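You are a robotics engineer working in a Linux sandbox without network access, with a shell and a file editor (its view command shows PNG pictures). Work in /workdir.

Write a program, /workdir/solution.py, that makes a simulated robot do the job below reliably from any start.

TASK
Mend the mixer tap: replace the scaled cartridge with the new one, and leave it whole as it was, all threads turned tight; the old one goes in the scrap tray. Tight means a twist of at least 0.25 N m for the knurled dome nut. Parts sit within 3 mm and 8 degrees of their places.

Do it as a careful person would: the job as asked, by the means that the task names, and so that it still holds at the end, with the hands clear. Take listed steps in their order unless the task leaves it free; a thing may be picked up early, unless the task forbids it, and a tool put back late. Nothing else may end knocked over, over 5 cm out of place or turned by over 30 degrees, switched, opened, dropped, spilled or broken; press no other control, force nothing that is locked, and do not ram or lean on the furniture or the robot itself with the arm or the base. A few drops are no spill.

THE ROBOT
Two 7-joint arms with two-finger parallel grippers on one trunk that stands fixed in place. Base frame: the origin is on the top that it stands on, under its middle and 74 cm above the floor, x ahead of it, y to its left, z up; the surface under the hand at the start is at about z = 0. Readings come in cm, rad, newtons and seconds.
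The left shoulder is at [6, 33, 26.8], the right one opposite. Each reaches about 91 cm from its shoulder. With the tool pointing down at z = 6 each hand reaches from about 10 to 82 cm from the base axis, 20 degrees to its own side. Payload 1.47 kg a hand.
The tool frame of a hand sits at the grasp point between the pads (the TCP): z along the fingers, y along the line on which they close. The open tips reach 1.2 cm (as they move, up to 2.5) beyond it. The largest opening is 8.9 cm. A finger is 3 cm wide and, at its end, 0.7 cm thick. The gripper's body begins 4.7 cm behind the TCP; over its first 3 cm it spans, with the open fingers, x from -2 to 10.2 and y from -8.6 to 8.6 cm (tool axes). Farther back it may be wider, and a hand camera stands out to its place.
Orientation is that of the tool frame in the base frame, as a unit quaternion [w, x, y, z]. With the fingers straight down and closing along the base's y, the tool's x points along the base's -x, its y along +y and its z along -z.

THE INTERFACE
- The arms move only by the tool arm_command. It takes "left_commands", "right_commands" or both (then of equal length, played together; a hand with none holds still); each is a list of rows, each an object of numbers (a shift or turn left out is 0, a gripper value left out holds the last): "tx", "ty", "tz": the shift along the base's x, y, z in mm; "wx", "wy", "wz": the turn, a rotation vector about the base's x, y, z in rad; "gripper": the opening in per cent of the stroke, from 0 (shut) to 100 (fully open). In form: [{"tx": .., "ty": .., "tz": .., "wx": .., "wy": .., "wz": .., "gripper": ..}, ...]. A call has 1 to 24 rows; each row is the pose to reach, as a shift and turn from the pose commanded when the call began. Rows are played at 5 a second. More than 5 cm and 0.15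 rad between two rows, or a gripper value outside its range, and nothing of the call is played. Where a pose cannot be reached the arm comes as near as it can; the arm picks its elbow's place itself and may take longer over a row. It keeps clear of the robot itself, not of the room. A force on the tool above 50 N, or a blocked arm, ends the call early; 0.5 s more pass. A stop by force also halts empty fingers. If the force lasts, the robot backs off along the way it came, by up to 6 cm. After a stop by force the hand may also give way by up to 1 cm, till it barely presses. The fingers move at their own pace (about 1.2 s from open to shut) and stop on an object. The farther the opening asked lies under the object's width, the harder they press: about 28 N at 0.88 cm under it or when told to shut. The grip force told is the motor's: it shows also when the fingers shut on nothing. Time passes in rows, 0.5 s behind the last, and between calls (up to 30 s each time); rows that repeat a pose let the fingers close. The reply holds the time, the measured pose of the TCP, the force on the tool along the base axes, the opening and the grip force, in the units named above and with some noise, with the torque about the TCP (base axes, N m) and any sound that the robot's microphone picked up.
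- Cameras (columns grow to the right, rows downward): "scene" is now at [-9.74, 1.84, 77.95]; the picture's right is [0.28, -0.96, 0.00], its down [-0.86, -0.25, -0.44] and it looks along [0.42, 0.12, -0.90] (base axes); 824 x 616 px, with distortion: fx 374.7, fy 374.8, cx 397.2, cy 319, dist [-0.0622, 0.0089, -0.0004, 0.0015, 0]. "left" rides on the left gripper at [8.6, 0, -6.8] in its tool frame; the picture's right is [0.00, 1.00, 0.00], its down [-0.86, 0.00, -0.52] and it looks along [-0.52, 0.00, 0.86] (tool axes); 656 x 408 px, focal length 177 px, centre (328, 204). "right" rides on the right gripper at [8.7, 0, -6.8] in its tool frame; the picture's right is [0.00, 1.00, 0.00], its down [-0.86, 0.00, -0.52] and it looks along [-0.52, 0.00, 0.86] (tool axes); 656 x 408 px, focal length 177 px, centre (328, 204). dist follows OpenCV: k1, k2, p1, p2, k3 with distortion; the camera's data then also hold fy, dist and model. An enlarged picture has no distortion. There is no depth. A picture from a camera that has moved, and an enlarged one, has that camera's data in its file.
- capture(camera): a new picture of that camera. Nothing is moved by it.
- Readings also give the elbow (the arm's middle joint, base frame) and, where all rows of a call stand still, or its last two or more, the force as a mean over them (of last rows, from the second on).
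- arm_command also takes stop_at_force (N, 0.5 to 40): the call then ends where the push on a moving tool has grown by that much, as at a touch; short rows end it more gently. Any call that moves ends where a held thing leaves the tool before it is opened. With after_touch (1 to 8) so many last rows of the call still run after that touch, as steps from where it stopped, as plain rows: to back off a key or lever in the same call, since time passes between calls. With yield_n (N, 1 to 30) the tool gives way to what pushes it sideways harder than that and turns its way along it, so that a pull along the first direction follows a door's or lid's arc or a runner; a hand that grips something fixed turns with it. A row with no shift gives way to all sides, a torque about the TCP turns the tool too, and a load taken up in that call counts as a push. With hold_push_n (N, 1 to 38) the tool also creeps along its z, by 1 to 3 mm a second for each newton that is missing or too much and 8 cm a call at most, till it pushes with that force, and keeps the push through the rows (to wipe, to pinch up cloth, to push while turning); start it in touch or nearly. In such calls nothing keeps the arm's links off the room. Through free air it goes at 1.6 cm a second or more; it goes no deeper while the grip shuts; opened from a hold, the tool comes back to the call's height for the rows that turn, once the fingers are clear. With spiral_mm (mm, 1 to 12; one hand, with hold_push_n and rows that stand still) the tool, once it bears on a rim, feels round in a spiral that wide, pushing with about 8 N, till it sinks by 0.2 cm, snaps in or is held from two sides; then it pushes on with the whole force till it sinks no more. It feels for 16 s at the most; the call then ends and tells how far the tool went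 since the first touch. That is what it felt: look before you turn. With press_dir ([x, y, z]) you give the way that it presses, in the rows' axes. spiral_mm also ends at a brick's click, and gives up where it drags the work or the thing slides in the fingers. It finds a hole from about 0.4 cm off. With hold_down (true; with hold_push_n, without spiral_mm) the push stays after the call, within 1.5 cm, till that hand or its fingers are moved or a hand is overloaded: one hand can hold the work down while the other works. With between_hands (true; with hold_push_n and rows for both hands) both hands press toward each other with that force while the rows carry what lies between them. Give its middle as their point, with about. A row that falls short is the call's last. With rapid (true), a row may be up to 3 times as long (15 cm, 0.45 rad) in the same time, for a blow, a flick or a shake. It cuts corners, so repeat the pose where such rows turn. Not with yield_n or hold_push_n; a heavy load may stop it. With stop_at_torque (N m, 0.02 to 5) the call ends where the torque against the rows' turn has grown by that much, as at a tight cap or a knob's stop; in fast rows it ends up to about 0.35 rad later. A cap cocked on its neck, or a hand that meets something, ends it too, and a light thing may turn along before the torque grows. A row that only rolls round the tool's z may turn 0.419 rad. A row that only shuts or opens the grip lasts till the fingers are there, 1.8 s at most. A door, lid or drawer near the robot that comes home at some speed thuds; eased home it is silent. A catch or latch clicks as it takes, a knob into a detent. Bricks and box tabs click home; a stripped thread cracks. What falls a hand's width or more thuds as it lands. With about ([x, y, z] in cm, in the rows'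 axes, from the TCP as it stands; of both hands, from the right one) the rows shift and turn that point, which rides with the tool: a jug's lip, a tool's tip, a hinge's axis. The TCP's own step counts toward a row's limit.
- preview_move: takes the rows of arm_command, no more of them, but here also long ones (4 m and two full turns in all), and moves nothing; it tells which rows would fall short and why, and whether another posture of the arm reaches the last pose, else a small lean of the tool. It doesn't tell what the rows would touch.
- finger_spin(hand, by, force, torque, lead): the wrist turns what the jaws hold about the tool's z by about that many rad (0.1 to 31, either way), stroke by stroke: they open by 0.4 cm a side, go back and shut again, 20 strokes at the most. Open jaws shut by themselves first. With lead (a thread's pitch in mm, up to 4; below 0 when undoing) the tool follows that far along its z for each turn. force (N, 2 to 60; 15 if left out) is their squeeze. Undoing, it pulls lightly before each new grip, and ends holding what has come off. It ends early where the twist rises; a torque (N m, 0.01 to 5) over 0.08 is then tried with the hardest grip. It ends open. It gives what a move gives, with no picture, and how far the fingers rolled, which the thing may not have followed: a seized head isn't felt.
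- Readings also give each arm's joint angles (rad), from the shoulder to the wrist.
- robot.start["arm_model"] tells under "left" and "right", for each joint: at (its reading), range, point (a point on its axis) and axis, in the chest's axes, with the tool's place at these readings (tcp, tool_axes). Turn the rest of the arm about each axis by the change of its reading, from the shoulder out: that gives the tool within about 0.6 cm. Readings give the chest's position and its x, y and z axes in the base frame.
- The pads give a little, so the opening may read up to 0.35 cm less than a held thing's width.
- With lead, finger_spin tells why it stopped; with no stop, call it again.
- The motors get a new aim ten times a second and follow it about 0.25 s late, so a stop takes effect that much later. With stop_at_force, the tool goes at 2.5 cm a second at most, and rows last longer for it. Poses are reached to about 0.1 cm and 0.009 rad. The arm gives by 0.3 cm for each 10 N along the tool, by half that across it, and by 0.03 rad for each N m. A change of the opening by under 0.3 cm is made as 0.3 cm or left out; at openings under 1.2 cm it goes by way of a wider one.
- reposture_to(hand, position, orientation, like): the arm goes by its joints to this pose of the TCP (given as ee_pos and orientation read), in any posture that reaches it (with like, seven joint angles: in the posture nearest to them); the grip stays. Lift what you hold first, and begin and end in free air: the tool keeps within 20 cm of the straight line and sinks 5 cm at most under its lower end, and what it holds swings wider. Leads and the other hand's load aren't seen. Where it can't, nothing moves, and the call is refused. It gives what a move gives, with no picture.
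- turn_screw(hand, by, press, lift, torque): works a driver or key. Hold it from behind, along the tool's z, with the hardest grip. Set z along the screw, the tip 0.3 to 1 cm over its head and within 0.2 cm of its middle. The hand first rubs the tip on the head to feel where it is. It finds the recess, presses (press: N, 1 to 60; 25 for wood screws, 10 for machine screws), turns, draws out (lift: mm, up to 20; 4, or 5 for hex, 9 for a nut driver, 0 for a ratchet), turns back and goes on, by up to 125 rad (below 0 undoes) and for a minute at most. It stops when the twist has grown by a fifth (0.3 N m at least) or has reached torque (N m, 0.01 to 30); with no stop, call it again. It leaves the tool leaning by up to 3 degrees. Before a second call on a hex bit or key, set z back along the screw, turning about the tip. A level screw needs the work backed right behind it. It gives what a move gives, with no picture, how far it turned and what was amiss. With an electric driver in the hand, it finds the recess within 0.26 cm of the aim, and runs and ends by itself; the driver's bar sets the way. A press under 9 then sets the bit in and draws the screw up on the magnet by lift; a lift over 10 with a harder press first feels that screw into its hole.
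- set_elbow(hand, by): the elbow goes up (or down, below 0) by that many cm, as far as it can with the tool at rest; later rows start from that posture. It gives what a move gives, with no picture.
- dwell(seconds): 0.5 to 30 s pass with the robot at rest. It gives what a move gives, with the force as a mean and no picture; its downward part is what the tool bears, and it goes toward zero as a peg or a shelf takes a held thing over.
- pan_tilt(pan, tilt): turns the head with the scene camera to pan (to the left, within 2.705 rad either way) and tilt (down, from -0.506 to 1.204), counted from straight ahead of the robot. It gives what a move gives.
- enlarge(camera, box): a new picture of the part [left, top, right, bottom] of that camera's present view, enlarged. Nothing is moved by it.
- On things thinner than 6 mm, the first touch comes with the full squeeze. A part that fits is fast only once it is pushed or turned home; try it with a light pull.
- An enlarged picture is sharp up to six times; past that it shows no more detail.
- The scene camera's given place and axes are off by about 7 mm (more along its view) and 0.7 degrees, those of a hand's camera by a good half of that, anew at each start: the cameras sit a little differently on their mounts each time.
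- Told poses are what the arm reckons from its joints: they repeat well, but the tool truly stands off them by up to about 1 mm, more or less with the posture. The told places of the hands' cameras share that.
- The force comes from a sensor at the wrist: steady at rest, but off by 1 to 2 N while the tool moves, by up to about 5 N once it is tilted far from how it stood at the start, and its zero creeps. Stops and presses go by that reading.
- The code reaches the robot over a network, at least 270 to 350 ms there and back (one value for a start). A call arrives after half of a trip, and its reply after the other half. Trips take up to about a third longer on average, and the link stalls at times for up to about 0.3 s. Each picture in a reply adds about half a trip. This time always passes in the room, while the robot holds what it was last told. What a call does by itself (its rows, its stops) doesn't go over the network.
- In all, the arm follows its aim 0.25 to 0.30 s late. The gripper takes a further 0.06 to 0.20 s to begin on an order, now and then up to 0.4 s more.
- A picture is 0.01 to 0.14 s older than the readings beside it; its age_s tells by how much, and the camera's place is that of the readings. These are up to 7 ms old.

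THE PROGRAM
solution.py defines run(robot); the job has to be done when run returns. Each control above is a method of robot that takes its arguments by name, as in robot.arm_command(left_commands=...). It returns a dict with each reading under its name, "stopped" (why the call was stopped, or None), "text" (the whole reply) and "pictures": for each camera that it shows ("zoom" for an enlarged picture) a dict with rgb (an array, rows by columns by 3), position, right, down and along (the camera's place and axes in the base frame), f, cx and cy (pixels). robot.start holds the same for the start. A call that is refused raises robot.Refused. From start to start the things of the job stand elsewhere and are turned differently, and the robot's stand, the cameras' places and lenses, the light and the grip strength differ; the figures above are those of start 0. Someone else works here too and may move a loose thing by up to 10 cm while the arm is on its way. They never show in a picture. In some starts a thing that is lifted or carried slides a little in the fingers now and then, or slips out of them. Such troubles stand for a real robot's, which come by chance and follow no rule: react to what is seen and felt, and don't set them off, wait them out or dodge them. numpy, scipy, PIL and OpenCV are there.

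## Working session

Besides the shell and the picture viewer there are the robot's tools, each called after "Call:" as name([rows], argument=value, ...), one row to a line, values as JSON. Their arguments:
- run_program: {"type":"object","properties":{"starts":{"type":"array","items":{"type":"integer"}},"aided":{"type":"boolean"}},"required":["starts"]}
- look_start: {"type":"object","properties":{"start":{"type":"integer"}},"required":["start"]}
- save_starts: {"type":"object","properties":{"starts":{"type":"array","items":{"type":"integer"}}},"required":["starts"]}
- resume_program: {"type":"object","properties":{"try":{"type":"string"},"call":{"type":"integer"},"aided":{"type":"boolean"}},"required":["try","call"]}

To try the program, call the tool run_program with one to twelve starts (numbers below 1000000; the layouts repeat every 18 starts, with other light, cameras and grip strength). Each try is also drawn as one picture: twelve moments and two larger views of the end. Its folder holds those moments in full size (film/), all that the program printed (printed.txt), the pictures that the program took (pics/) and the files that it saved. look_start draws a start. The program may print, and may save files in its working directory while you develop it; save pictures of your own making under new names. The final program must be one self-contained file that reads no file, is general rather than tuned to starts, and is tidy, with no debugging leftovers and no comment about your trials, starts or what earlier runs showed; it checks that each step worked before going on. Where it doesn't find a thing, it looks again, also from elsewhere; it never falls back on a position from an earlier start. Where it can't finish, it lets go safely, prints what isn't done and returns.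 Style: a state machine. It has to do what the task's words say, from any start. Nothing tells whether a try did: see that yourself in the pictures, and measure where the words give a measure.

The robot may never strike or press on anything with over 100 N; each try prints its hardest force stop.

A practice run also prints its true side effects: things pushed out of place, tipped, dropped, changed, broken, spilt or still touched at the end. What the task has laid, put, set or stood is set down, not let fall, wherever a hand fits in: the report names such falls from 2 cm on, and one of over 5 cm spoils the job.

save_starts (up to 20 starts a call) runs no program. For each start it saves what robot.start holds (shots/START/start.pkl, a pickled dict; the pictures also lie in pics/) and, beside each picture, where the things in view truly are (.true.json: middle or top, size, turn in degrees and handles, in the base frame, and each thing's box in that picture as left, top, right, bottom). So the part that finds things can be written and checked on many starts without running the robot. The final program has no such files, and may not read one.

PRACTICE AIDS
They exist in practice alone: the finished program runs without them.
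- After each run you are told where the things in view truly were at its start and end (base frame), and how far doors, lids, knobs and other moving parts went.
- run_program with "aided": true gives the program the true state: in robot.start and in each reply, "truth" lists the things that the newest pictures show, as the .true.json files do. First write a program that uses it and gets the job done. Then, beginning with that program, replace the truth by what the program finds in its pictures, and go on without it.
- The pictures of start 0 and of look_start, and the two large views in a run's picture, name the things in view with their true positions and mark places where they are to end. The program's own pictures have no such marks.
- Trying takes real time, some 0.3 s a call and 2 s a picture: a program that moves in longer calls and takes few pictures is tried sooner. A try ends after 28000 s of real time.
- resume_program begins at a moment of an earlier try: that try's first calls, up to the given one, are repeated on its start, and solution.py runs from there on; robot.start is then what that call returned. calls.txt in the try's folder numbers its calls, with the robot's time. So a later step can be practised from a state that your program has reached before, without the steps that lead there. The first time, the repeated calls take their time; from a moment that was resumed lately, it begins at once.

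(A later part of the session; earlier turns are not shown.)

```bash
cd /workdir; cat src/a_geom.py src/b_arm.py src/c_parts.py
```

```text
"""Replace the cartridge of a mixer tap.

Lengths are in cm, angles in rad, forces in N. A pose is a 4 x 4 matrix in the
base frame. The origin of a part lies on its axis, at its foot; the spout of the
tap and the handle of the lever point along their -y.
"""
import heapq
import itertools
from collections import Counter
from contextlib import suppress
from functools import cached_property, lru_cache
from typing import NamedTuple

import cv2
import numpy as np
from scipy import ndimage
from scipy.optimize import least_squares
from scipy.spatial import ConvexHull
from scipy.spatial.transform import Rotation


class Setback(Exception):
    """A step did not work out; the job takes stock and tries again."""


class Impasse(Exception):
    """The job cannot go on."""


# ---------------------------------------------------------------- poses

def shift(x=0.0, y=0.0, z=0.0):
    pose = np.eye(4)
    pose[:3, 3] = x, y, z
    return pose


def turn(x=0.0, y=0.0, z=0.0):
    pose = np.eye(4)
    pose[:3, :3] = cv2.Rodrigues(np.array([x, y, z], float))[0]
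    return pose


def standing(x, y, z=0.0, yaw=0.0):
    return shift(x, y, z) @ turn(z=yaw)


def inverse(pose):
    return np.linalg.inv(pose)


def carry(pose, points):
    return np.asarray(points, float) @ pose[:3, :3].T + pose[:3, 3]


def place_of(pose):
    return pose[:3, 3].copy()


def rotvec_of(pose):
    return Rotation.from_matrix(pose[:3, :3]).as_rotvec()


def yaw_of(pose):
    return np.arctan2(pose[1, 0], pose[0, 0])


def tilt_of(pose):
    return np.arccos(np.clip(pose[2, 2], -1.0, 1.0))


def apart(a, b):
    """Distance and angle between two poses."""
    return np.linalg.norm(a[:3, 3] - b[:3, 3]), np.linalg.norm(rotvec_of(inverse(a) @ b))


def blend(a, b, share):
    pose = turn(*share * rotvec_of(b @ inverse(a))) @ a
    pose[:3, 3] = a[:3, 3] + share * (b[:3, 3] - a[:3, 3])
    return pose


def wrapped(angle, period=2 * np.pi):
    return (angle + period / 2) % period - period / 2


def unit(vectors):
    return vectors / np.maximum(np.linalg.norm(vectors, axis=-1, keepdims=True), 1e-9)


def straight(start, goal, step=3.0):
    """Poses on the way from one pose to another, short enough for rows."""
    distance, angle = apart(start, goal)
    count = int(max(1, np.ceil(distance / step - 0.01), np.ceil(angle / 0.13)))
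    return [blend(start, goal, (i + 1) / count) for i in range(count)]


def cheapest(options):
    """The choices of some (cost, choice) pairs in the order of their costs; a cost of None rules one out."""
    return [choice for _, choice in sorted((pair for pair in options if pair[0] is not None), key=lambda pair: pair[0])]


def cheapest_by_stages(options, *stages):
    """Like cheapest, with further costs of each choice that are worked out only as far as they matter."""
    heap = sorted((cost, number, 0, choice) for number, (cost, choice) in enumerate(options))
    while heap:
        cost, number, stage, choice = heapq.heappop(heap)
        if stage == len(stages):
            yield choice
        elif (more := stages[stage](choice)) is not None:
            heapq.heappush(heap, (cost + more, number, stage + 1, choice))


DOWN = turn(x=np.pi)


# ---------------------------------------------------------------- shapes

class Solid:
    """The convex hull of some points."""

    def __init__(self, points):
        self.corners = np.array(points, float)
        bounds = np.c_[np.r_[np.eye(3), -np.eye(3)], np.r_[-self.corners.max(0), self.corners.min(0)]]
        planes = np.unique(np.round(np.r_[ConvexHull(self.corners).equations, bounds], 5), axis=0)
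        self.normals, self.offsets = planes[:, :3], planes[:, 3]

    def distance(self, points):
        """A lower bound of the distance from the surface; below 0 inside."""
        return (points @ self.normals.T + self.offsets).max(-1)

    def entry(self, eye, points, skin=0.0):
        """The share of the way from the eye to each point at which the solid begins, else inf."""
        outside = self.normals @ eye + self.offsets + skin
        rate = (points - eye) @ self.normals.T
        share = -outside / np.where(np.abs(rate) < 1e-9, 1e-9, rate)
        enters = np.where(rate <= -1e-9, share, 0.0).max(1)
        leaves = np.where(rate > -1e-9, share, np.inf).min(1)
        return np.where(enters < leaves, enters, np.inf)


def circle(radius, z=0.0, count=32):
    angles = np.arange(count) * 2 * np.pi / count
    return np.c_[radius * np.cos(angles), radius * np.sin(angles), np.full(count, z)]


def lathe(*profile):
    return Solid(np.vstack([circle(radius, z) for radius, z in profile]))


def grid(xs, ys, zs):
    return np.array(list(itertools.product(xs, ys, zs)), float)


def block(xs, ys, zs):
    return Solid(grid(xs, ys, zs))


def beam(*sections):
    """A bar along y; each section is (y, half width, bottom, top)."""
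    return Solid([(x, y, z) for y, half, bottom, top in sections for x in (-half, half) for z in (bottom, top)])


def ring(radius, z, x=0.0, y=0.0, count=36):
    """A closed line whose sides touch a level circle."""
    corners = circle(radius / np.cos(np.pi / count), z, count) + [x, y, 0]
    return np.r_[corners, corners[:1]]


def frame_of(xs, ys, z):
    """A closed line round a level rectangle."""
    return [(xs[i], ys[j], z) for i, j in ((0, 0), (1, 0), (1, 1), (0, 1), (0, 0))]


class Shape:
    """A thing as solids, and what a camera sees of it: creases, round sides and spots of colour."""

    def __init__(self, solids, creases=(), barrels=(), spots=(), spacing=0.35, spot_depth=0.0):
        self.solids, self.barrels, self.spacing = list(solids), list(barrels), spacing
        self.creases, self.spots, self.spot_depth = list(creases), list(spots), spot_depth
        points, tangents = [np.zeros((0, 3))], [np.zeros((0, 3))]
        for line in self.creases:
            for a, b in zip(np.array(line[:-1], float), np.array(line[1:], float)):
                count = max(1, round(np.linalg.norm(b - a) / spacing))
                points.append(a + np.outer((np.arange(count) + 0.5) / count, b - a))
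                tangents.append(np.tile(unit(b - a), (count, 1)))
        self.points, self.tangents = np.vstack(points), np.vstack(tangents)
        self.corners = np.vstack([solid.corners for solid in self.solids])
        self.middle = (self.corners.min(0) + self.corners.max(0)) / 2
        self.radius = np.linalg.norm(self.corners - self.middle, axis=1).max()
        outline = np.r_[self.corners[::5], self.points[::6]]
        self.balls = np.c_[outline, np.zeros(len(outline))]

    def gap(self, points, radii, enough=6.0):
        """The least distance of some balls in the thing's own frame, as far as it is small."""
        near = np.linalg.norm(points - self.middle, axis=1) - radii < self.radius + enough
        if not near.any():
            return enough
        return min(enough, *((solid.distance(points[near]) - radii[near]).min() for solid in self.solids))

    def grounded(self, pose):
        """A pose moved so that the thing touches level ground, with its middle over the origin."""
        return shift(*-carry(pose, self.middle)[:2], -carry(pose, self.corners)[:, 2].min()) @ pose

    def hides(self, eye, points, depth=0.0):
        """Which points the thing hides from an eye, all in its own frame, if it is clear to some depth."""
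        return np.any([solid.entry(eye, points, skin=0.04 + depth) < 1 for solid in self.solids], axis=0)

    def seen_spots(self, eye):
        return [(colour, points[~self.hides(eye, points, self.spot_depth)]) for colour, points in self.spots]

    def edges(self, eye):
        """Points and directions of the edges that an eye sees, all in the thing's own frame."""
        points, tangents = [self.points], [self.tangents]
        away, bearing = np.hypot(*eye[:2]), np.arctan2(eye[1], eye[0])
        for (radius, low, high), side in itertools.product(self.barrels, (-1, 1)):
            if away > 1.1 * radius:
                angle = bearing + side * np.arccos(radius / away)
                heights = np.arange(low + self.spacing / 2, high, self.spacing)
                points.append(np.array([(radius * np.cos(angle), radius * np.sin(angle), z) for z in heights]))
                tangents.append(np.tile([0.0, 0.0, 1.0], (len(heights), 1)))
        points, tangents = np.vstack(points), np.vstack(tangents)
        seen = ~self.hides(eye, points)
        return points[seen], tangents[seen]


# ---------------------------------------------------------------- arms

STROKE = 8.9
ROLL_LIMIT = 2.75
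ROWS_PER_CALL = 20


def tip_reach(opening):
    """How far the finger tips stand beyond the TCP: they swing forward as they shut."""
    return np.sqrt(5.47 ** 2 - (3.5 - (STROKE - opening) / 2) ** 2) - 3.0


def finger_balls(opening):
    """The two fingers with their links as balls (x, y, z, radius) in the tool frame."""
    one = [(x * half, out, -back, radius)
           for half, out, back, radius in ((1.3, 0.2, 0.2, 0.22), (0.7, 0.35, 0.4, 0.4), (1.1, 0.4, 1.1, 0.45),
                                           (1.1, 0.4, 1.8, 0.45), (1.0, 0.6, 2.6, 0.65), (0.8, 0.9, 3.5, 0.9),
                                           (0.7, 1.2, 4.7, 1.1), (0.5, 2.6, 6.1, 1.5))
           for x in (-1, 0, 1)]
    one = np.array(one) + [0, opening / 2, tip_reach(opening), 0]
    return np.r_[one, one * [1, -1, 1, 1]]


CAMERA_BALL = np.array([8.7, 0, -6.9, 2.3])
PALM_BALLS = np.array([
    (0, -3.2, -7, 2.5), (0, 0, -7, 2.5), (0, 3.2, -7, 2.5), (0, -2.4, -11, 3.9), (0, 2.4, -11, 3.9),
    (0, -5.8, -14.5, 1.9), (0, 5.8, -14.5, 1.9), (0, 0, -15, 4.5), (0, 0, -20, 4.6), (0, 0, -25, 5.6),
    CAMERA_BALL, (6.7, 0, -9, 1.4), (4.8, 0, -11, 1.4), (-4.4, 0, -10.5, 3.0)])


def moved_balls(pose, balls):
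    return np.c_[carry(pose, balls[:, :3]), balls[:, 3]]


def ball_gap(some, others):
    return (np.linalg.norm(some[:, None, :3] - others[:, :3], axis=2) - some[:, 3:] - others[:, 3]).min()


def hand_balls(opening):
    return np.r_[finger_balls(opening), PALM_BALLS]


def guard_balls(opening):
    """The hand on its way out along -z, with the further margins that the robot keeps between it and an arm."""
    balls = np.r_[finger_balls(opening) + [0, 0, 0, 3.0], PALM_BALLS, [CAMERA_BALL + [0, 0, 0, 2.3]]]
    return np.vstack([balls - [0, 0, back, 0] for back in (0, 3, 6, 9)])


class Link:
    """Passes calls to the robot; keeps the newest readings, the sounds heard and the pictures that still hold."""

    def __init__(self, robot):
        self.robot, self.now = robot, robot.start
        self.pictures = dict(robot.start["pictures"])
        self.sounds = []

    def call(self, name, **arguments):
        try:
            reply = getattr(self.robot, name)(**arguments)
        except self.robot.Refused as refusal:
            raise Setback(f"{name} was refused: {refusal}") from refusal
        if name not in ("capture", "enlarge", "preview_move"):
            self.now, self.pictures = reply, {}
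        self.sounds += [line for line in reply["text"].splitlines() if line.startswith("heard")]
        return reply

    def heard(self, sound):
        return any(sound in line for line in self.sounds)


class Arm:
    """One arm: its readings, its kinematics and its moves."""

    def __init__(self, link, side):
        self.link, self.side = link, side
        model = link.now["arm_model"][side]
        chest = np.array(link.now["chest position"])
        self.rest = np.array(model["at"])
        self.limits = np.array(model["range"])
        self.axes = unit(np.array(model["axis"]))
        self.pivots = np.array(model["point"]) + chest
        self.rest_tool = self.pose
        self.shoulder = self.pivots[0]
        self.foot = np.c_[np.linspace(self.shoulder * [1, 1, 0], self.shoulder, 7), [6.6, 5.5, 5.3, 5.3, 5.5, 5.8, 5.8]]
        self.sense = np.sign(self.axes[0, 2])
        self.aim = self.pose
        self.held, self.hold = None, None

    def reading(self, name):
        return np.array(self.link.now[f"{self.side}_{name}"], float)

    @property
    def pose(self):
        pose = shift(*self.reading("ee_pos"))
        pose[:3, :3] = Rotation.from_quat(np.roll(self.reading("orientation"), -1)).as_matrix()
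        return pose

    @property
    def opening(self):
        return float(self.reading("grip_width"))

    @property
    def force(self):
        return self.reading("ft_force")

    @property
    def load_pose(self):
        """Where the held part is."""
        return self.pose @ inverse(self.hold.tool)

    def polar(self, point):
        """Distance and bearing of a point from the arm's foot."""
        x, y = np.asarray(point)[:2] - self.shoulder[:2]
        return np.hypot(x, y), np.arctan2(y, x)

    def roll(self, tool):
        """The wrist's roll from its middle, where the camera faces away from the arm's foot."""
        return wrapped(yaw_of(tool) - self.polar(tool[:3, 3] - 25 * tool[:3, 2])[1])

    def forward(self, joints):
        """The tool's pose and each joint's axis and pivot at these joint angles."""
        chain, axes, pivots = np.eye(4), [], []
        for axis, pivot, angle in zip(self.axes, self.pivots, joints - self.rest):
            axes.append(chain[:3, :3] @ axis)
            pivots.append(carry(chain, pivot))
            chain = chain @ shift(*pivot) @ turn(*axis * angle) @ shift(*-pivot)
        return chain @ self.rest_tool, np.array(axes), np.array(pivots)

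    def posture(self, tool, swivel=0.0):
        """The joint angles that reach a pose with the elbow on top, or swivelled aside; or None."""
        upper, fore, bend, kink = 29.77, 35.12, 0.177, 0.223
        wrist = tool[:3, 3] - 24.7 * tool[:3, 2]
        reach, bearing = self.polar(wrist)
        out, up = reach - 7.6, wrist[2] - self.shoulder[2]
        span = np.clip(np.hypot(out, up), 12.0, 64.0)
        lift = np.arctan2(out, up) - bend - np.arccos((upper ** 2 + span ** 2 - fore ** 2) / (2 * upper * span))
        elbow = np.pi + bend + kink - np.arccos((upper ** 2 + fore ** 2 - span ** 2) / (2 * upper * fore))
        joints = np.array([self.sense * bearing - swivel, lift, swivel, elbow, 0, np.pi - lift - elbow,
                           -self.sense * self.roll(tool)])
        free = [0, 1, 3, 4, 5, 6]
        for _ in range(20):
            pose, axes, pivots = self.forward(joints)
            miss = np.r_[tool[:3, 3] - pose[:3, 3], 20 * rotvec_of(tool @ inverse(pose))]
            if np.linalg.norm(miss) < 0.03:
                inside = (joints > self.limits[:, 0] + 0.05) & (joints < self.limits[:, 1] - 0.05)
                return joints if inside.all() and abs(joints[6]) < ROLL_LIMIT and joints[3] > 0.7 else None
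            rates = np.c_[np.cross(axes, pose[:3, 3] - pivots), 20 * axes][free]
            step = np.linalg.solve(rates @ rates.T + 0.3 * np.eye(6), rates @ miss)
            joints[free] += step / max(1.0, np.abs(step).max() / 0.4)
        return None

    def link_balls(self, joints):
        """The upper arm and the forearm as balls; their housings stand out sideways at the joints."""
        _, axes, pivots = self.forward(joints)
        upper = [pivots[1] + share * (pivots[2] - pivots[1]) + self.sense * inward * axes[1]
                 for share, inward in ((0, 0), (0, 7.5), (0.3, 7), (0.45, 2), (0.7, 0), (0.9, 0))]
        sleeve = pivots[4] - axes[4] * np.sign(axes[4] @ (pivots[4] - pivots[3])) * 20
        fore = [pivots[3] + share * (sleeve - pivots[3]) + self.sense * inward * axes[3]
                for share, inward in ((0, 1), (0, -6.5), (0.5, -6.5), (1, -6))] + list(np.linspace(sleeve, pivots[4], 4))
        centres = np.array(upper + fore + [pivots[5] + 5.5 * self.sense * axes[5]])
        return np.c_[centres, np.full(len(centres), 5.8)]

    @lru_cache(maxsize=8)
    def balls_at(self, opening, *joints):
        hand = moved_balls(self.forward(np.array(joints))[0], hand_balls(opening))
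        return np.r_[self.foot, self.link_balls(np.array(joints)), hand]

    def balls(self):
        """The whole arm with its hand as it stands."""
        return self.balls_at(self.opening, *self.reading("joint angles"))

    def load_balls(self):
        return moved_balls(inverse(self.hold.tool), SHAPES[self.held].balls) if self.held else np.zeros((0, 4))

    def end_balls(self, opening):
        """The hand and its load in the tool frame."""
        return np.r_[hand_balls(opening), self.load_balls()]

    def rows(self, poses, opening=None):
        rows, turned = [], np.zeros(3)
        for pose in poses:
            short = rotvec_of(pose @ inverse(self.aim))
            turned = min((short + laps * 2 * np.pi * unit(short) for laps in (0, -1, 1)),
                         key=lambda way: np.linalg.norm(way - turned))
            step = np.r_[10 * (pose[:3, 3] - self.aim[:3, 3]), turned]
            rows.append(dict(zip(("tx", "ty", "tz", "wx", "wy", "wz"), step.tolist())))
            if opening is not None:
                rows[-1]["gripper"] = float(np.clip(100 * opening / STROKE, 0, 100))
        return {f"{self.side}_commands": rows}

    def can_follow(self, poses, opening=None):
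        """Asks the robot whether it can go through these poses without meeting itself."""
        chosen = np.unique(np.linspace(0, len(poses) - 1, 24).round().astype(int))
        reply = self.link.call("preview_move", **self.rows([poses[i] for i in chosen], opening))
        return "fall short" not in reply["text"]

    def play(self, poses, opening=None, **options):
        """Plays poses as rows; tells why the arm stopped early, or None."""
        for first in range(0, len(poses), ROWS_PER_CALL):
            batch = poses[first:first + ROWS_PER_CALL]
            reply = self.link.call("arm_command", **self.rows(batch, opening), **options)
            stopped = reply["stopped"] or ("out of reach" if "out of reach" in reply["text"] else None)
            if stopped or "hold_push_n" in options:
                self.aim = self.pose
                return stopped
            self.aim = batch[-1]
        return None

    def line(self, goal, step=3.0, **options):
        """Moves the tool straight to a pose; tells why it stopped early, or None."""
        return self.play(straight(self.aim, goal, step), **options)

    def grip(self, opening):
        self.play([self.aim], opening)

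    def force_at_rest(self):
        self.play([self.aim] * 3)
        return self.force

    def settle(self, slack, joints=None):
        """Takes a posture, the usual one if none is given, in steps so small that the tool strays by less than the slack."""
        now, joints = self.reading("joint angles"), self.posture(self.aim) if joints is None else joints
        if joints is None or (np.abs(joints - now).max() < 0.08 and np.allclose(self.pose, self.aim, atol=0.08)):
            return
        count = int(np.sqrt(apart(self.forward((now + joints) / 2)[0], self.aim)[0] / slack)) + 1
        quaternion = np.roll(Rotation.from_matrix(self.aim[:3, :3]).as_quat(), 1)
        with suppress(Setback):
            for like in np.linspace(now, joints, count + 1)[1:] if count < 5 else []:
                self.link.call("reposture_to", hand=self.side, position=self.aim[:3, 3].tolist(),
                               orientation=quaternion.tolist(), like=like.tolist())
        if apart(self.pose, self.aim)[0] > 0.3:
            self.aim = self.pose


# ---------------------------------------------------------------- the things of the job

PARTS = ("lever", "nut", "old", "new")
NAMES = {"lever": "lever", "nut": "dome nut", "old": "scaled cartridge", "new": "new cartridge",
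         "whole": "tap", "tray": "scrap tray", "leaflet": "leaflet"}
SEAT_HEIGHT = {"lever": 12.4, "nut": 9.6, "old": 7.7, "new": 7.7}
CLEAR_HEIGHT = {"lever": 14.2, "nut": 14.2, "old": 10.7, "new": 10.7}
PLATE_TOP, TRAY_FLOOR = 1.0, 0.4


def tap_shape():
    bolts = [ring(0.41, 1.3, x, y, count=12) for x in (-5.6, 5.6) for y in (-4.6, 4.6)]
    spout = [(-1.5, -3, 7.35), (-1.5, -12.3, 7.45), (1.5, -12.3, 7.45), (1.5, -3, 7.35)]
    plate = np.r_[grid((-6, -4.3, 4.3, 6), (-3, -1, 1, 3), [1]), grid((-4, -2, 0, 2, 4), (-5, 5), [1])]
    around = np.r_[grid((-8.5, 8.5), (-5, 0, 5), [0]), grid((-5, 0, 5), (-7.5, 7.5), [0])]
    return Shape([block((-7, 7), (-6, 6), (0, 1)), lathe((2.65, 1), (2.65, 9.5)), lathe((2.05, 9.5), (2.05, 10.7)),
                  beam((-2, 1.5, 5.2, 7.34), (-12.3, 1.5, 5.2, 7.45))],
                 bolts + [frame_of((-6.98, 6.98), (-5.98, 5.98), 0.97), spout, ring(2.65, 9.52), ring(2.04, 10.7)],
                 spots=[("navy", plate), ("green", around), ("bare", grid([0], np.arange(-11.5, -3.5), [7.45]))],
                 spacing=0.7)


def lever_shape():
    def on_handle(x, y, depth):
        return x, y, 2.56 - 0.1 * y - depth

    rims = [[on_handle(x, y, depth) for x, y in ((-1.04, -1.5), (-1.04, -8.7), (1.04, -8.7), (1.04, -1.5))]
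            for depth in (0.08, 0.65)]
    dots = [ring(0.28, 2.6, x, 0.39, count=12) for x in (-0.39, 0.39)]
    faces = [on_handle(0, y, depth) for y in np.arange(-8, -2.0) for depth in (0, 0.7)]
    return Shape([lathe((1.89, 0), (1.89, 2.22), (1.69, 2.56)), beam((-0.95, 1.04, 2.0, 2.58), (-8.7, 1.04, 2.78, 3.35))],
                 [ring(1.69, 2.56), ring(1.89, 0, count=18)] + dots + rims, [(1.89, 0.3, 2.2)],
                 [("bare", np.r_[faces, circle(1.2, 2.56, 6), circle(1.3, 0, 6)])], 0.45)


def nut_shape():
    return Shape([lathe((2.62, 0), (2.62, 1.75), (2.36, 2.3), (1.22, 2.56))],
                 [ring(1.22, 2.56), ring(2.36, 2.3, count=48), ring(2.62, 1.14), ring(2.62, 0), ring(2.1, 0)],
                 [(2.62, 0, 1.75)], [("bare", np.r_[circle(1.8, 2.44, 12), circle(2.35, 0, 12)])])


def cartridge_shape(body_colour, stem_colour):
    square = [(-0.5, -0.5), (0.5, -0.5), (0.5, 0.5), (-0.5, 0.5)]
    stem = [[(x, y, 4.25), (x, y, 6.3)] for x, y in square] + [frame_of((-0.35, 0.35), (-0.49, 0.49), 6.49)]
    lugs = [[(side * x, y, z) for x, y in ((1.73, -0.2), (2.0, -0.2), (2.0, 0.2), (1.73, 0.2))]
            for side in (-1, 1) for z in (2.46, 3.1)]
    lugs += [[(x, y, 2.46), (x, y, 3.1)] for x in (-2.0, 2.0) for y in (-0.2, 0.2)]
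    body = np.r_[circle(1.45, 0.8, 10), circle(1.45, 1.8, 10), circle(1.45, 2.9, 8), circle(1.0, 0.28, 4)]
    top = np.r_[circle(0.86, 3.8, 6), circle(0.22, 5.5, 4), circle(0.1, 6.2, 3)]
    return Shape([lathe((1.73, 0), (1.73, 3.15)), lathe((1.14, 3.15), (1.14, 4.1), (1.04, 4.25)),
                  Solid(np.r_[grid((-0.5, 0.5), (-0.5, 0.5), (4.25, 6.3)), grid((-0.35, 0.35), (-0.49, 0.49), [6.49])]),
                  block((-2.0, 2.0), (-0.2, 0.2), (2.46, 3.1))],
                 [ring(1.73, 0), ring(1.73, 3.15), ring(1.14, 3.15), ring(1.12, 4.18, count=24)] + stem + lugs,
                 [(1.73, 0, 3.15), (1.14, 3.15, 4.1)], [(body_colour, body), (stem_colour, top)],
                 spacing=0.25, spot_depth=0.28)


def tray_shape():
    around = np.r_[grid((-7.7, 7.7), (-4, 0, 4), [0]), grid((-4, 0, 4), (-6.7, 6.7), [0])]
    xs, ys = (-6.32, 6.32), (-5.32, 5.32)
    sides = [[(x, -4.3, 3), (x, 4.3, 3)] for x in xs] + [[(-5.3, y, 3), (5.3, y, 3)] for y in ys]
    walls = [block((x, 0.93 * x), ys, (0, 3)) for x in xs] + [block(xs, (y, 0.92 * y), (0, 3)) for y in ys]
    return Shape(walls + [block(xs, ys, (0, TRAY_FLOOR))], sides,
                 spots=[("red", grid((-5.6, -2, 2, 5.6), (-4.6, -1.5, 1.5, 4.6), [3])), ("green", around)], spacing=0.8)


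def leaflet_shape():
    def on_face(spots):
        return np.array([(u, -9.65 + 0.494 * v, 0.87 * v) for u, v in spots])

    border = on_face([(-21, 0), (21, 0), (21, 30.45), (-21, 30.45), (-21, 0)])
    paper = on_face([(u, v) for u in (-20, -7, 7, 20) for v in (1, 7, 13.5, 20, 26)] + [(0, 29), (10, 29), (19, 29)])
    print_ = on_face([(-17, 18), (-12, 18), (-4, 4), (1, 4), (9.5, 3.5), (9.5, 9.5), (13, 3.5), (13, 9.5)])
    return Shape([Solid([(x, y, z) for x in (-21, 21) for y, z in ((-9.65, 0), (5.4, 26.5), (9.65, 0))])], [border],
                 spots=[("pale", paper), ("dark", print_), ("green", grid(np.arange(-20, 21, 5), [-12.5], [0]))],
                 spacing=2.0)


def whole_shape(tap, nut, lever):
    """The tap with its nut and lever on."""
    pieces = ((tap, shift()), (nut, shift(z=SEAT_HEIGHT["nut"])), (lever, shift(z=SEAT_HEIGHT["lever"])))
    return Shape([Solid(carry(pose, solid.corners)) for shape, pose in pieces for solid in shape.solids],
                 [carry(pose, line) for shape, pose in pieces for line in shape.creases], (),
                 [(colour, carry(pose, points)) for shape, pose in (pieces[0], pieces[2]) for colour, points in shape.spots])


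def rests(shape, tilts, yaws):
    """The poses in which a thing may lie on level ground, with its middle over the origin."""
    return [shape.grounded(turn(z=yaw) @ tilt) for tilt in tilts for yaw in np.radians(yaws)]


SHAPES = {"tap": tap_shape(), "lever": lever_shape(), "nut": nut_shape(), "old": cartridge_shape("bare", "bare"),
          "new": cartridge_shape("blue", "pale"), "tray": tray_shape(), "leaflet": leaflet_shape()}
SHAPES["whole"] = whole_shape(SHAPES["tap"], SHAPES["nut"], SHAPES["lever"])
ALL_ROUND = range(0, 360, 10)
UPRIGHT = {name: rests(SHAPES[name], [shift()], yaws) for name, yaws in (
    ("whole", ALL_ROUND), ("tray", range(0, 180, 10)), ("leaflet", range(-200, 21, 6)), ("lever", ALL_ROUND),
    ("nut", [0]), ("old", range(0, 180, 20)), ("new", range(0, 180, 20)))}
TOPPLED = {"lever": rests(SHAPES["lever"], [turn(x=0.098) @ turn(y=angle) for angle in (-np.pi / 2, np.pi / 2)]
                          + [turn(x=0.388), turn(x=-0.08) @ turn(y=np.pi)], ALL_ROUND),
           "nut": rests(SHAPES["nut"], [turn(x=np.pi)], [0]) + rests(SHAPES["nut"], [turn(x=np.pi / 2)], ALL_ROUND),
           "old": rests(SHAPES["old"], [turn(x=np.pi / 2)], ALL_ROUND),
           "new": rests(SHAPES["new"], [turn(x=np.pi / 2)], ALL_ROUND)}
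RESTS = {name: poses + TOPPLED.get(name, []) for name, poses in UPRIGHT.items()}
ALIKE_TURNS = {name: np.radians(turns) for name, turns in (
    ("lever", [0]), ("nut", range(0, 360, 15)), ("old", [0, 180]), ("new", [0, 180]), ("tray", [0, 180]))}
PERIOD = {"lever": 2 * np.pi, "nut": 1e-3, "old": np.pi, "new": np.pi}
CAMERA_MAST = [block((-10, 8), (-2.5, 2.5), (7, 11)), lathe((5.5, 0), (5.5, 8)),
               Solid(np.r_[circle(2.5, 10) - [3, 0, 0], circle(2.5, 45) - [11, 0, 0]])]
```

```bash
cd /workdir; cat src/e_plan.py
```

```text
# ---------------------------------------------------------------- grips

HOVER = 4.5
SPARE_OPENING = 1.8
MOST_LEAN = 1.15


class Grip(NamedTuple):
    """A way to hold a part: the tool's pose in its frame. A square grip is the one for fitting it to the tap."""

    tool: np.ndarray
    width: float
    cost: float = 0.0
    square: bool = False


def grips_at(centre, width, costs, fits=False, frame=np.eye(4)):
    """Grips from all sides on a place of a part; costs are by the turn of the closing line, in degrees."""
    grips = []
    for (yaw, cost), pitch in itertools.product(costs.items(), np.arange(-180, 180, 7.5)):
        towards = shift(*centre) @ frame @ turn(z=np.radians(yaw)) @ DOWN @ turn(y=np.radians(pitch))
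        for aside, depth, extra in ((0, 1.0, 0), (0, 0.55, 0.7), (-0.8, 0.55, 1.5), (0.8, 0.55, 1.5)):
            grips.append(Grip(towards @ shift(x=aside, z=depth - tip_reach(width)), width, cost + extra,
                              fits and pitch == 0 and extra == 0))
    return grips


def cartridge_grips():
    return (grips_at((0, 0, 5.5), 1.0, {90: 0, -90: 0, 0: 0.6, 180: 0.6}, fits=True)
            + grips_at((0, 0, 1.5), 3.5, dict.fromkeys(range(0, 360, 30), 3.0)))


GRIPS = {"lever": grips_at((0, 0, 1.35), 3.8, {side + yaw: 0.05 * abs(yaw) for side in (-90, 90)
                                              for yaw in range(-30, 31, 15)}, fits=True)
         + grips_at((0, -3.9, 2.6), 2.1, {90: 4.0, -90: 4.0})
         + grips_at((0, -3.9, 2.6), 0.65, {90: 4.0, -90: 4.0}, frame=turn(y=np.pi / 2)),
         "nut": grips_at((0, 0, 1.35), 5.25, dict.fromkeys(range(0, 360, 15), 0.0), fits=True),
         "old": cartridge_grips()}
GRIPS["new"] = GRIPS["old"]


def lean_of(tool):
    return np.arccos(np.clip(-tool[..., 2, 2], -1.0, 1.0))


def clears_ground(tools, width, level=0.0):
    """Whether the hand stays off the ground at some poses, both open and shut on a width."""
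    balls = np.r_[finger_balls(width), finger_balls(width + SPARE_OPENING), PALM_BALLS + [0, 0, 0, 0.5]]
    return (tools[..., 2, :3] @ balls[:, :3].T + tools[..., 2, 3:] - balls[:, 3]).min(-1) > level + 0.2


def fits_round(name, grip):
    """Whether the hand can come to a grip and shut with nothing but its pads touching the part."""
    coming = [moved_balls(shift(z=-back), hand_balls(grip.width + SPARE_OPENING)) for back in (0, 1.2, 2.4, 3.6)]
    balls = moved_balls(grip.tool, np.vstack(coming + [finger_balls(grip.width + 0.4)]))
    return SHAPES[name].gap(balls[:, :3], balls[:, 3]) > 0


def stance(name, grip):
    """The most upright pose in which a part can be set on the ground with a grip, or None."""
    axis, angle = unit(np.cross(grip.tool[:3, 2], [0, 0, -1.0])), lean_of(grip.tool)
    for tilt in np.arange(max(0.0, angle - MOST_LEAN), angle + 0.05, 0.05):
        pose = SHAPES[name].grounded(turn(*axis * tilt))
        if clears_ground(pose @ grip.tool, grip.width):
            return pose
    return None


def level_stance(name, pose):
    """The pose on the ground, upright or lying, that is nearest to a pose."""
    axis = unit(np.cross(pose[:3, 2], [0, 0, 1.0]))
    return SHAPES[name].grounded(turn(*axis * wrapped(tilt_of(pose), np.pi / 2)) @ pose)


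# ---------------------------------------------------------------- the room

class Misfit(NamedTuple):
    aside: float
    up: float
    tilt: float
    yaw: float

    def within(self, up):
        return self.aside < 0.28 and self.up < up and self.tilt < 0.07 + 0.1 * up and abs(self.yaw) < 0.11


class Room:
    """What is known of the table and of the things on it, and where a hand may go."""

    def __init__(self, arms):
        self.arms, self.mat, self.poses, self.last_seen = arms, Mat(), {}, {}

    def set_tap(self, pose):
        """Notes the pose of the tap while it is still whole."""
        self.poses["tap"] = pose
        self.poses.update({name: self.seat(name) for name in ("old", "nut", "lever")})

    def other(self, arm):
        return next(each for each in self.arms if each is not arm)

    def seat(self, name):
        return self.poses["tap"] @ shift(z=SEAT_HEIGHT[name])

    def over_tap(self, pose, aside=2):
        return "tap" in self.poses and pose[2, 3] > 7 and np.hypot(*(pose - self.poses["tap"])[:2, 3]) < aside

    def on_tap(self, name):
        return self.over_tap(self.poses[name])

    def misfit(self, name):
        """How far a part on the tap is from its seat: aside, up, tilted and turned."""
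        pose = inverse(self.seat(name)) @ self.poses[name]
        return Misfit(np.hypot(*pose[:2, 3]), pose[2, 3], tilt_of(pose), wrapped(yaw_of(pose), PERIOD[name]))

    def in_tray(self, name):
        middle = carry(inverse(self.poses["tray"]) @ self.poses[name], SHAPES[name].middle)
        return bool((np.abs(middle) < [5.5, 4.5, 4.5]).all())

    def ground(self, places, name):
        """Some places where a thing may lie: for a part they are raised on the tap's plate and in the tray."""
        places = np.array(places, float) * [1, 1, 0]
        for base, half, level in (("tap", (7, 6), PLATE_TOP), ("tray", (6, 5), TRAY_FLOOR)):
            if name in PARTS and base in self.poses:
                places[(np.abs(carry(inverse(self.poses[base]), places)[:, :2]) < half).all(1), 2] = level
        return places

    def hider(self, *skip, without=None):
        """A test of which points the robot (without one arm) and the things (but some) hide from a view."""
        poses = {**self.poses, **{arm.held: arm.load_pose for arm in self.arms if arm.held}}
        things = [(SHAPES[name], inverse(pose), -1.5 if name == "leaflet" else 0.0)
                  for name, pose in poses.items() if name not in skip]
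        robot = np.vstack([arm.foot if arm is without else arm.balls() for arm in self.arms])

        def hidden(view, points):
            balls = robot[np.linalg.norm(robot[:, :3] - view.eye, axis=1) > robot[:, 3] + 1.5]
            rays, centres = points - view.eye, balls[:, :3] - view.eye
            lengths = np.linalg.norm(rays, axis=1, keepdims=True)
            ahead = rays @ centres.T / lengths
            misses = (centres ** 2).sum(1) - ahead ** 2 + (ahead - np.clip(ahead, 0, lengths)) ** 2
            covers = [(misses < balls[:, 3] ** 2).any(1)] + [solid.entry(view.eye, points) < 1 for solid in CAMERA_MAST]
            covers += [shape.hides(carry(into, view.eye), carry(into, points), depth) for shape, into, depth in things]
            return np.any(covers, axis=0)

        return hidden

    def gap(self, balls, skip=()):
        """The least distance of some balls from the things, and from the wall behind the table."""
        points, radii = balls[:, :3], balls[:, 3]
        gaps = [SHAPES[name].gap(carry(inverse(pose), points), radii)
                for name, pose in self.poses.items() if name not in skip]
        return min(gaps + [(self.mat.room_ahead(points) - radii).min()])

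    def robot_gap(self, arm, balls, guarded=None):
        """The least distance of some balls at the end of one arm from the mast and, if need be larger, from the arms."""
        arms = np.vstack([each.foot if each is arm else each.balls() for each in self.arms])
        gaps = [(solid.distance(balls[:, :3]) - balls[:, 3]).min() for solid in CAMERA_MAST]
        return min(*gaps, ball_gap(balls if guarded is None else guarded, arms))

    def strain(self, arm, tool, opening, skip=()):
        """How awkward a pose of the hand is, from 0 up; None where it is out of reach or touches something."""
        fingers, palm = moved_balls(tool, finger_balls(opening)), moved_balls(tool, PALM_BALLS)
        gap = min(self.gap(fingers, skip), self.gap(palm) - 0.5)
        own = self.robot_gap(arm, np.r_[fingers, palm], moved_balls(tool, guard_balls(opening)))
        if gap < 0.2 or own < -0.8:
            return None
        joints = arm.posture(tool)
        if joints is None or self.gap(arm.link_balls(joints)) < 0.5:
            return None
        return (max(0, 2.5 - gap) + 0.5 * max(0, 5 - own) + 3 * max(0, abs(joints[6]) - 2.0) + 0.15 * abs(joints[6])
                + 8 * max(0, joints[3] - 2.9) + 4 * max(0, 1.35 - joints[3]))

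    def path(self, arm, goal, opening):
        """The poses up and round the arm's foot to over a goal, as low as is clear, and those down to it; or None."""
        start, ends = arm.aim, []
        for tool, near in ((start, -arm.sense * arm.reading("joint angles")[6]), (goal, 0.0)):
            reach, bearing = arm.polar(tool[:3, 3])
            roll = near + wrapped(yaw_of(tool) - bearing - near)
            ends.append((np.array([reach, bearing, roll]), inverse(standing(*tool[:3, 3], yaw_of(tool))) @ tool))
        (first, first_lean), (last, last_lean) = ends
        length = np.hypot(last[0] - first[0], (last[1] - first[1]) * max(first[0], last[0]))
        angle = abs(last[1:].sum() - first[1:].sum()) + apart(first_lean, last_lean)[1]
        level = []
        for share in np.linspace(0, 1, 2 + int(max(length / 3.0, abs(goal - start)[2, 3] / 3.0, angle / 0.13))):
            reach, bearing, roll = first + share * (last - first)
            x, y = arm.shoulder[:2] + reach * np.array([np.cos(bearing), np.sin(bearing)])
            level.append(standing(x, y, 0, bearing + roll) @ blend(first_lean, last_lean, share))

        def swept(poses, balls=arm.end_balls(opening)):
            return np.vstack([moved_balls(pose, balls) for pose in poses])

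        guard = np.r_[guard_balls(opening), arm.load_balls()]
        at_ends = min(0.5, self.gap(swept([start, goal])) - 0.05)
        own_at_ends = min(0.0, self.robot_gap(arm, swept([start, goal]), swept([start, goal], guard)) - 0.05)
        sweep = swept(level)
        lowest = (8.0 if length > 4 else 3.0) - (sweep[:, 2] - sweep[:, 3]).min()
        slope = np.linspace(start[2, 3], goal[2, 3], len(level))
        for height in np.arange(max(min(slope.max(), 24.0), lowest), 47.0, 1.5):
            across = [shift(z=max(height, z)) @ pose for z, pose in zip(slope, level)]
            sweep = swept(across)
            if (self.gap(sweep) > min(2.0, max(at_ends, 0.3 * length))
                    and self.robot_gap(arm, sweep, swept(across, guard)) > own_at_ends):
                up, down = straight(start, across[0]), straight(across[-1], goal)
                return (up + across[1:], down) if self.gap(swept(up + down)) >= at_ends else None
        return None

    def retreats(self, arm, places):
        """High poses of a hand with their postures, those first at which the arm is far from the air over some places."""
        def crowding(joints):
            balls = arm.balls_at(STROKE, *joints)[len(arm.foot):]
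            balls = balls[balls[:, 3] > 3]
            gaps = np.linalg.norm(balls[:, None, :2] - np.array(places)[:, :2], axis=2) - balls[:, 3:]
            return np.exp(-gaps / 6).max(1).sum() + 0.05 * abs(joints[2]) + 10 * (self.gap(balls) < 3)

        options = []
        for reach, bearing in itertools.product((26, 36), np.radians(np.arange(-120, 121, 15))):
            tool = standing(*arm.shoulder[:2], 38, bearing) @ shift(x=reach) @ DOWN
            strain = self.strain(arm, tool, STROKE)
            if strain is not None:
                postures = (arm.posture(tool, swivel) for swivel in (0, -0.6, 0.6, -1.2, 1.2))
                joints = min((each for each in postures if each is not None), key=crowding)
                outside = self.mat.margin(place_of(tool)) == 0
                options.append((strain + 10 * crowding(joints) + 2 * outside + 0.02 * apart(tool, arm.aim)[0], (tool, joints)))
        return cheapest(options)

    def free_spots(self, arm, name):
        """Places on the bare mat where an arm can stand a part and take it up again, roomy and near the tap first."""
        tap = place_of(self.poses["tap"])
        places, options, spots = self.mat.places(2.0, tap, 50), [], []
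        for place, margin in zip(places, self.mat.margin(places)):
            reach = arm.polar(place)[0]
            if place[0] > 10 and 24 < reach < 60:
                column = np.array([[*place[:2], 2, 3.0], [*place[:2], 9, 4.5], [*place[:2], 16, 6.0]])
                gap = min(self.gap(column, [name]), self.robot_gap(arm, column) - 2, margin - 5)
                cost = 0.1 * np.linalg.norm(place - tap) + 0.6 * max(0, 6 - gap) + 0.2 * max(0, 30 - reach)
                options.append((cost if gap > 0 else None, place))
        for place in cheapest(options):
            if all(np.linalg.norm(place - spot) > 3.5 for spot in spots):
                spots.append(place)
        return spots

    def tray_spots(self):
        return carry(self.poses["tray"], sorted(grid((0, -1.7, 1.7, -3.4, 3.4), (0, -2.4, 2.4), [TRAY_FLOOR]).tolist(),
                                                key=lambda spot: np.hypot(*spot[:2])))

    def placings(self, arm, name, grip, pose, spots, room):
        """The ways to set a part down on some spots in a stance, with some room round it, as (strain, pose)."""
        hand_yaw = yaw_of(pose @ grip.tool)
        for spot in spots:
            bearing = arm.polar(spot)[1]
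            options = []
            for roll in np.radians([0, 30, -30, 60, -60, 90, -90, 120, -120, 145, -145]):
                placed = standing(*spot, bearing + roll - hand_yaw) @ pose
                outline = moved_balls(placed, SHAPES[name].balls)
                outline[:, 2] = np.maximum(outline[:, 2], 1.5)
                if min(self.gap(outline, [name]), self.robot_gap(arm, outline)) > room:
                    strain = self.strain(arm, placed @ grip.tool, grip.width + SPARE_OPENING, [name])
                    if strain is not None and arm.posture(shift(z=6) @ placed @ grip.tool) is not None:
                        options.append((strain, placed))
                if len(options) == 3:
                    break
            yield from sorted(options, key=lambda option: option[0])

    def seatings(self, arm, name, grip):
        """The ways to fit a part to the tap with a grip, as (strain, pose)."""
        seats = [self.seat(name) @ turn(z=angle) for angle in ALIKE_TURNS[name]]
        for seat in sorted(seats, key=lambda seat: abs(arm.roll(seat @ grip.tool))):
            strain = self.strain(arm, seat @ grip.tool, grip.width + SPARE_OPENING, PARTS)
            if strain is not None:
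                yield strain, seat

    def grips(self, arm, name, rate):
        """The grips by which an arm can take a part, the best first; rate(grip) is a further cost, or None."""
        pose, grips = self.poses[name], GRIPS[name]
        tools, widths = pose @ np.array([grip.tool for grip in grips]), np.array([grip.width for grip in grips])
        usable = (lean_of(tools) < MOST_LEAN) & (np.abs(tools[:, 2, 1]) < 0.3 + np.sin(tilt_of(pose)) * self.on_tap(name))
        for width in np.unique(widths):
            usable[widths == width] &= clears_ground(tools[widths == width], width)

        def access(grip):
            tool = pose @ grip.tool
            if not fits_round(name, grip) or arm.posture(tool @ shift(z=-HOVER)) is None:
                return None
            return self.strain(arm, tool, grip.width + SPARE_OPENING, [name])

        return cheapest_by_stages(((grips[i].cost + 3 * lean_of(tools[i]) + 2 * abs(tools[i, 2, 1]), grips[i])
                                   for i in np.flatnonzero(usable)), rate, access)
```

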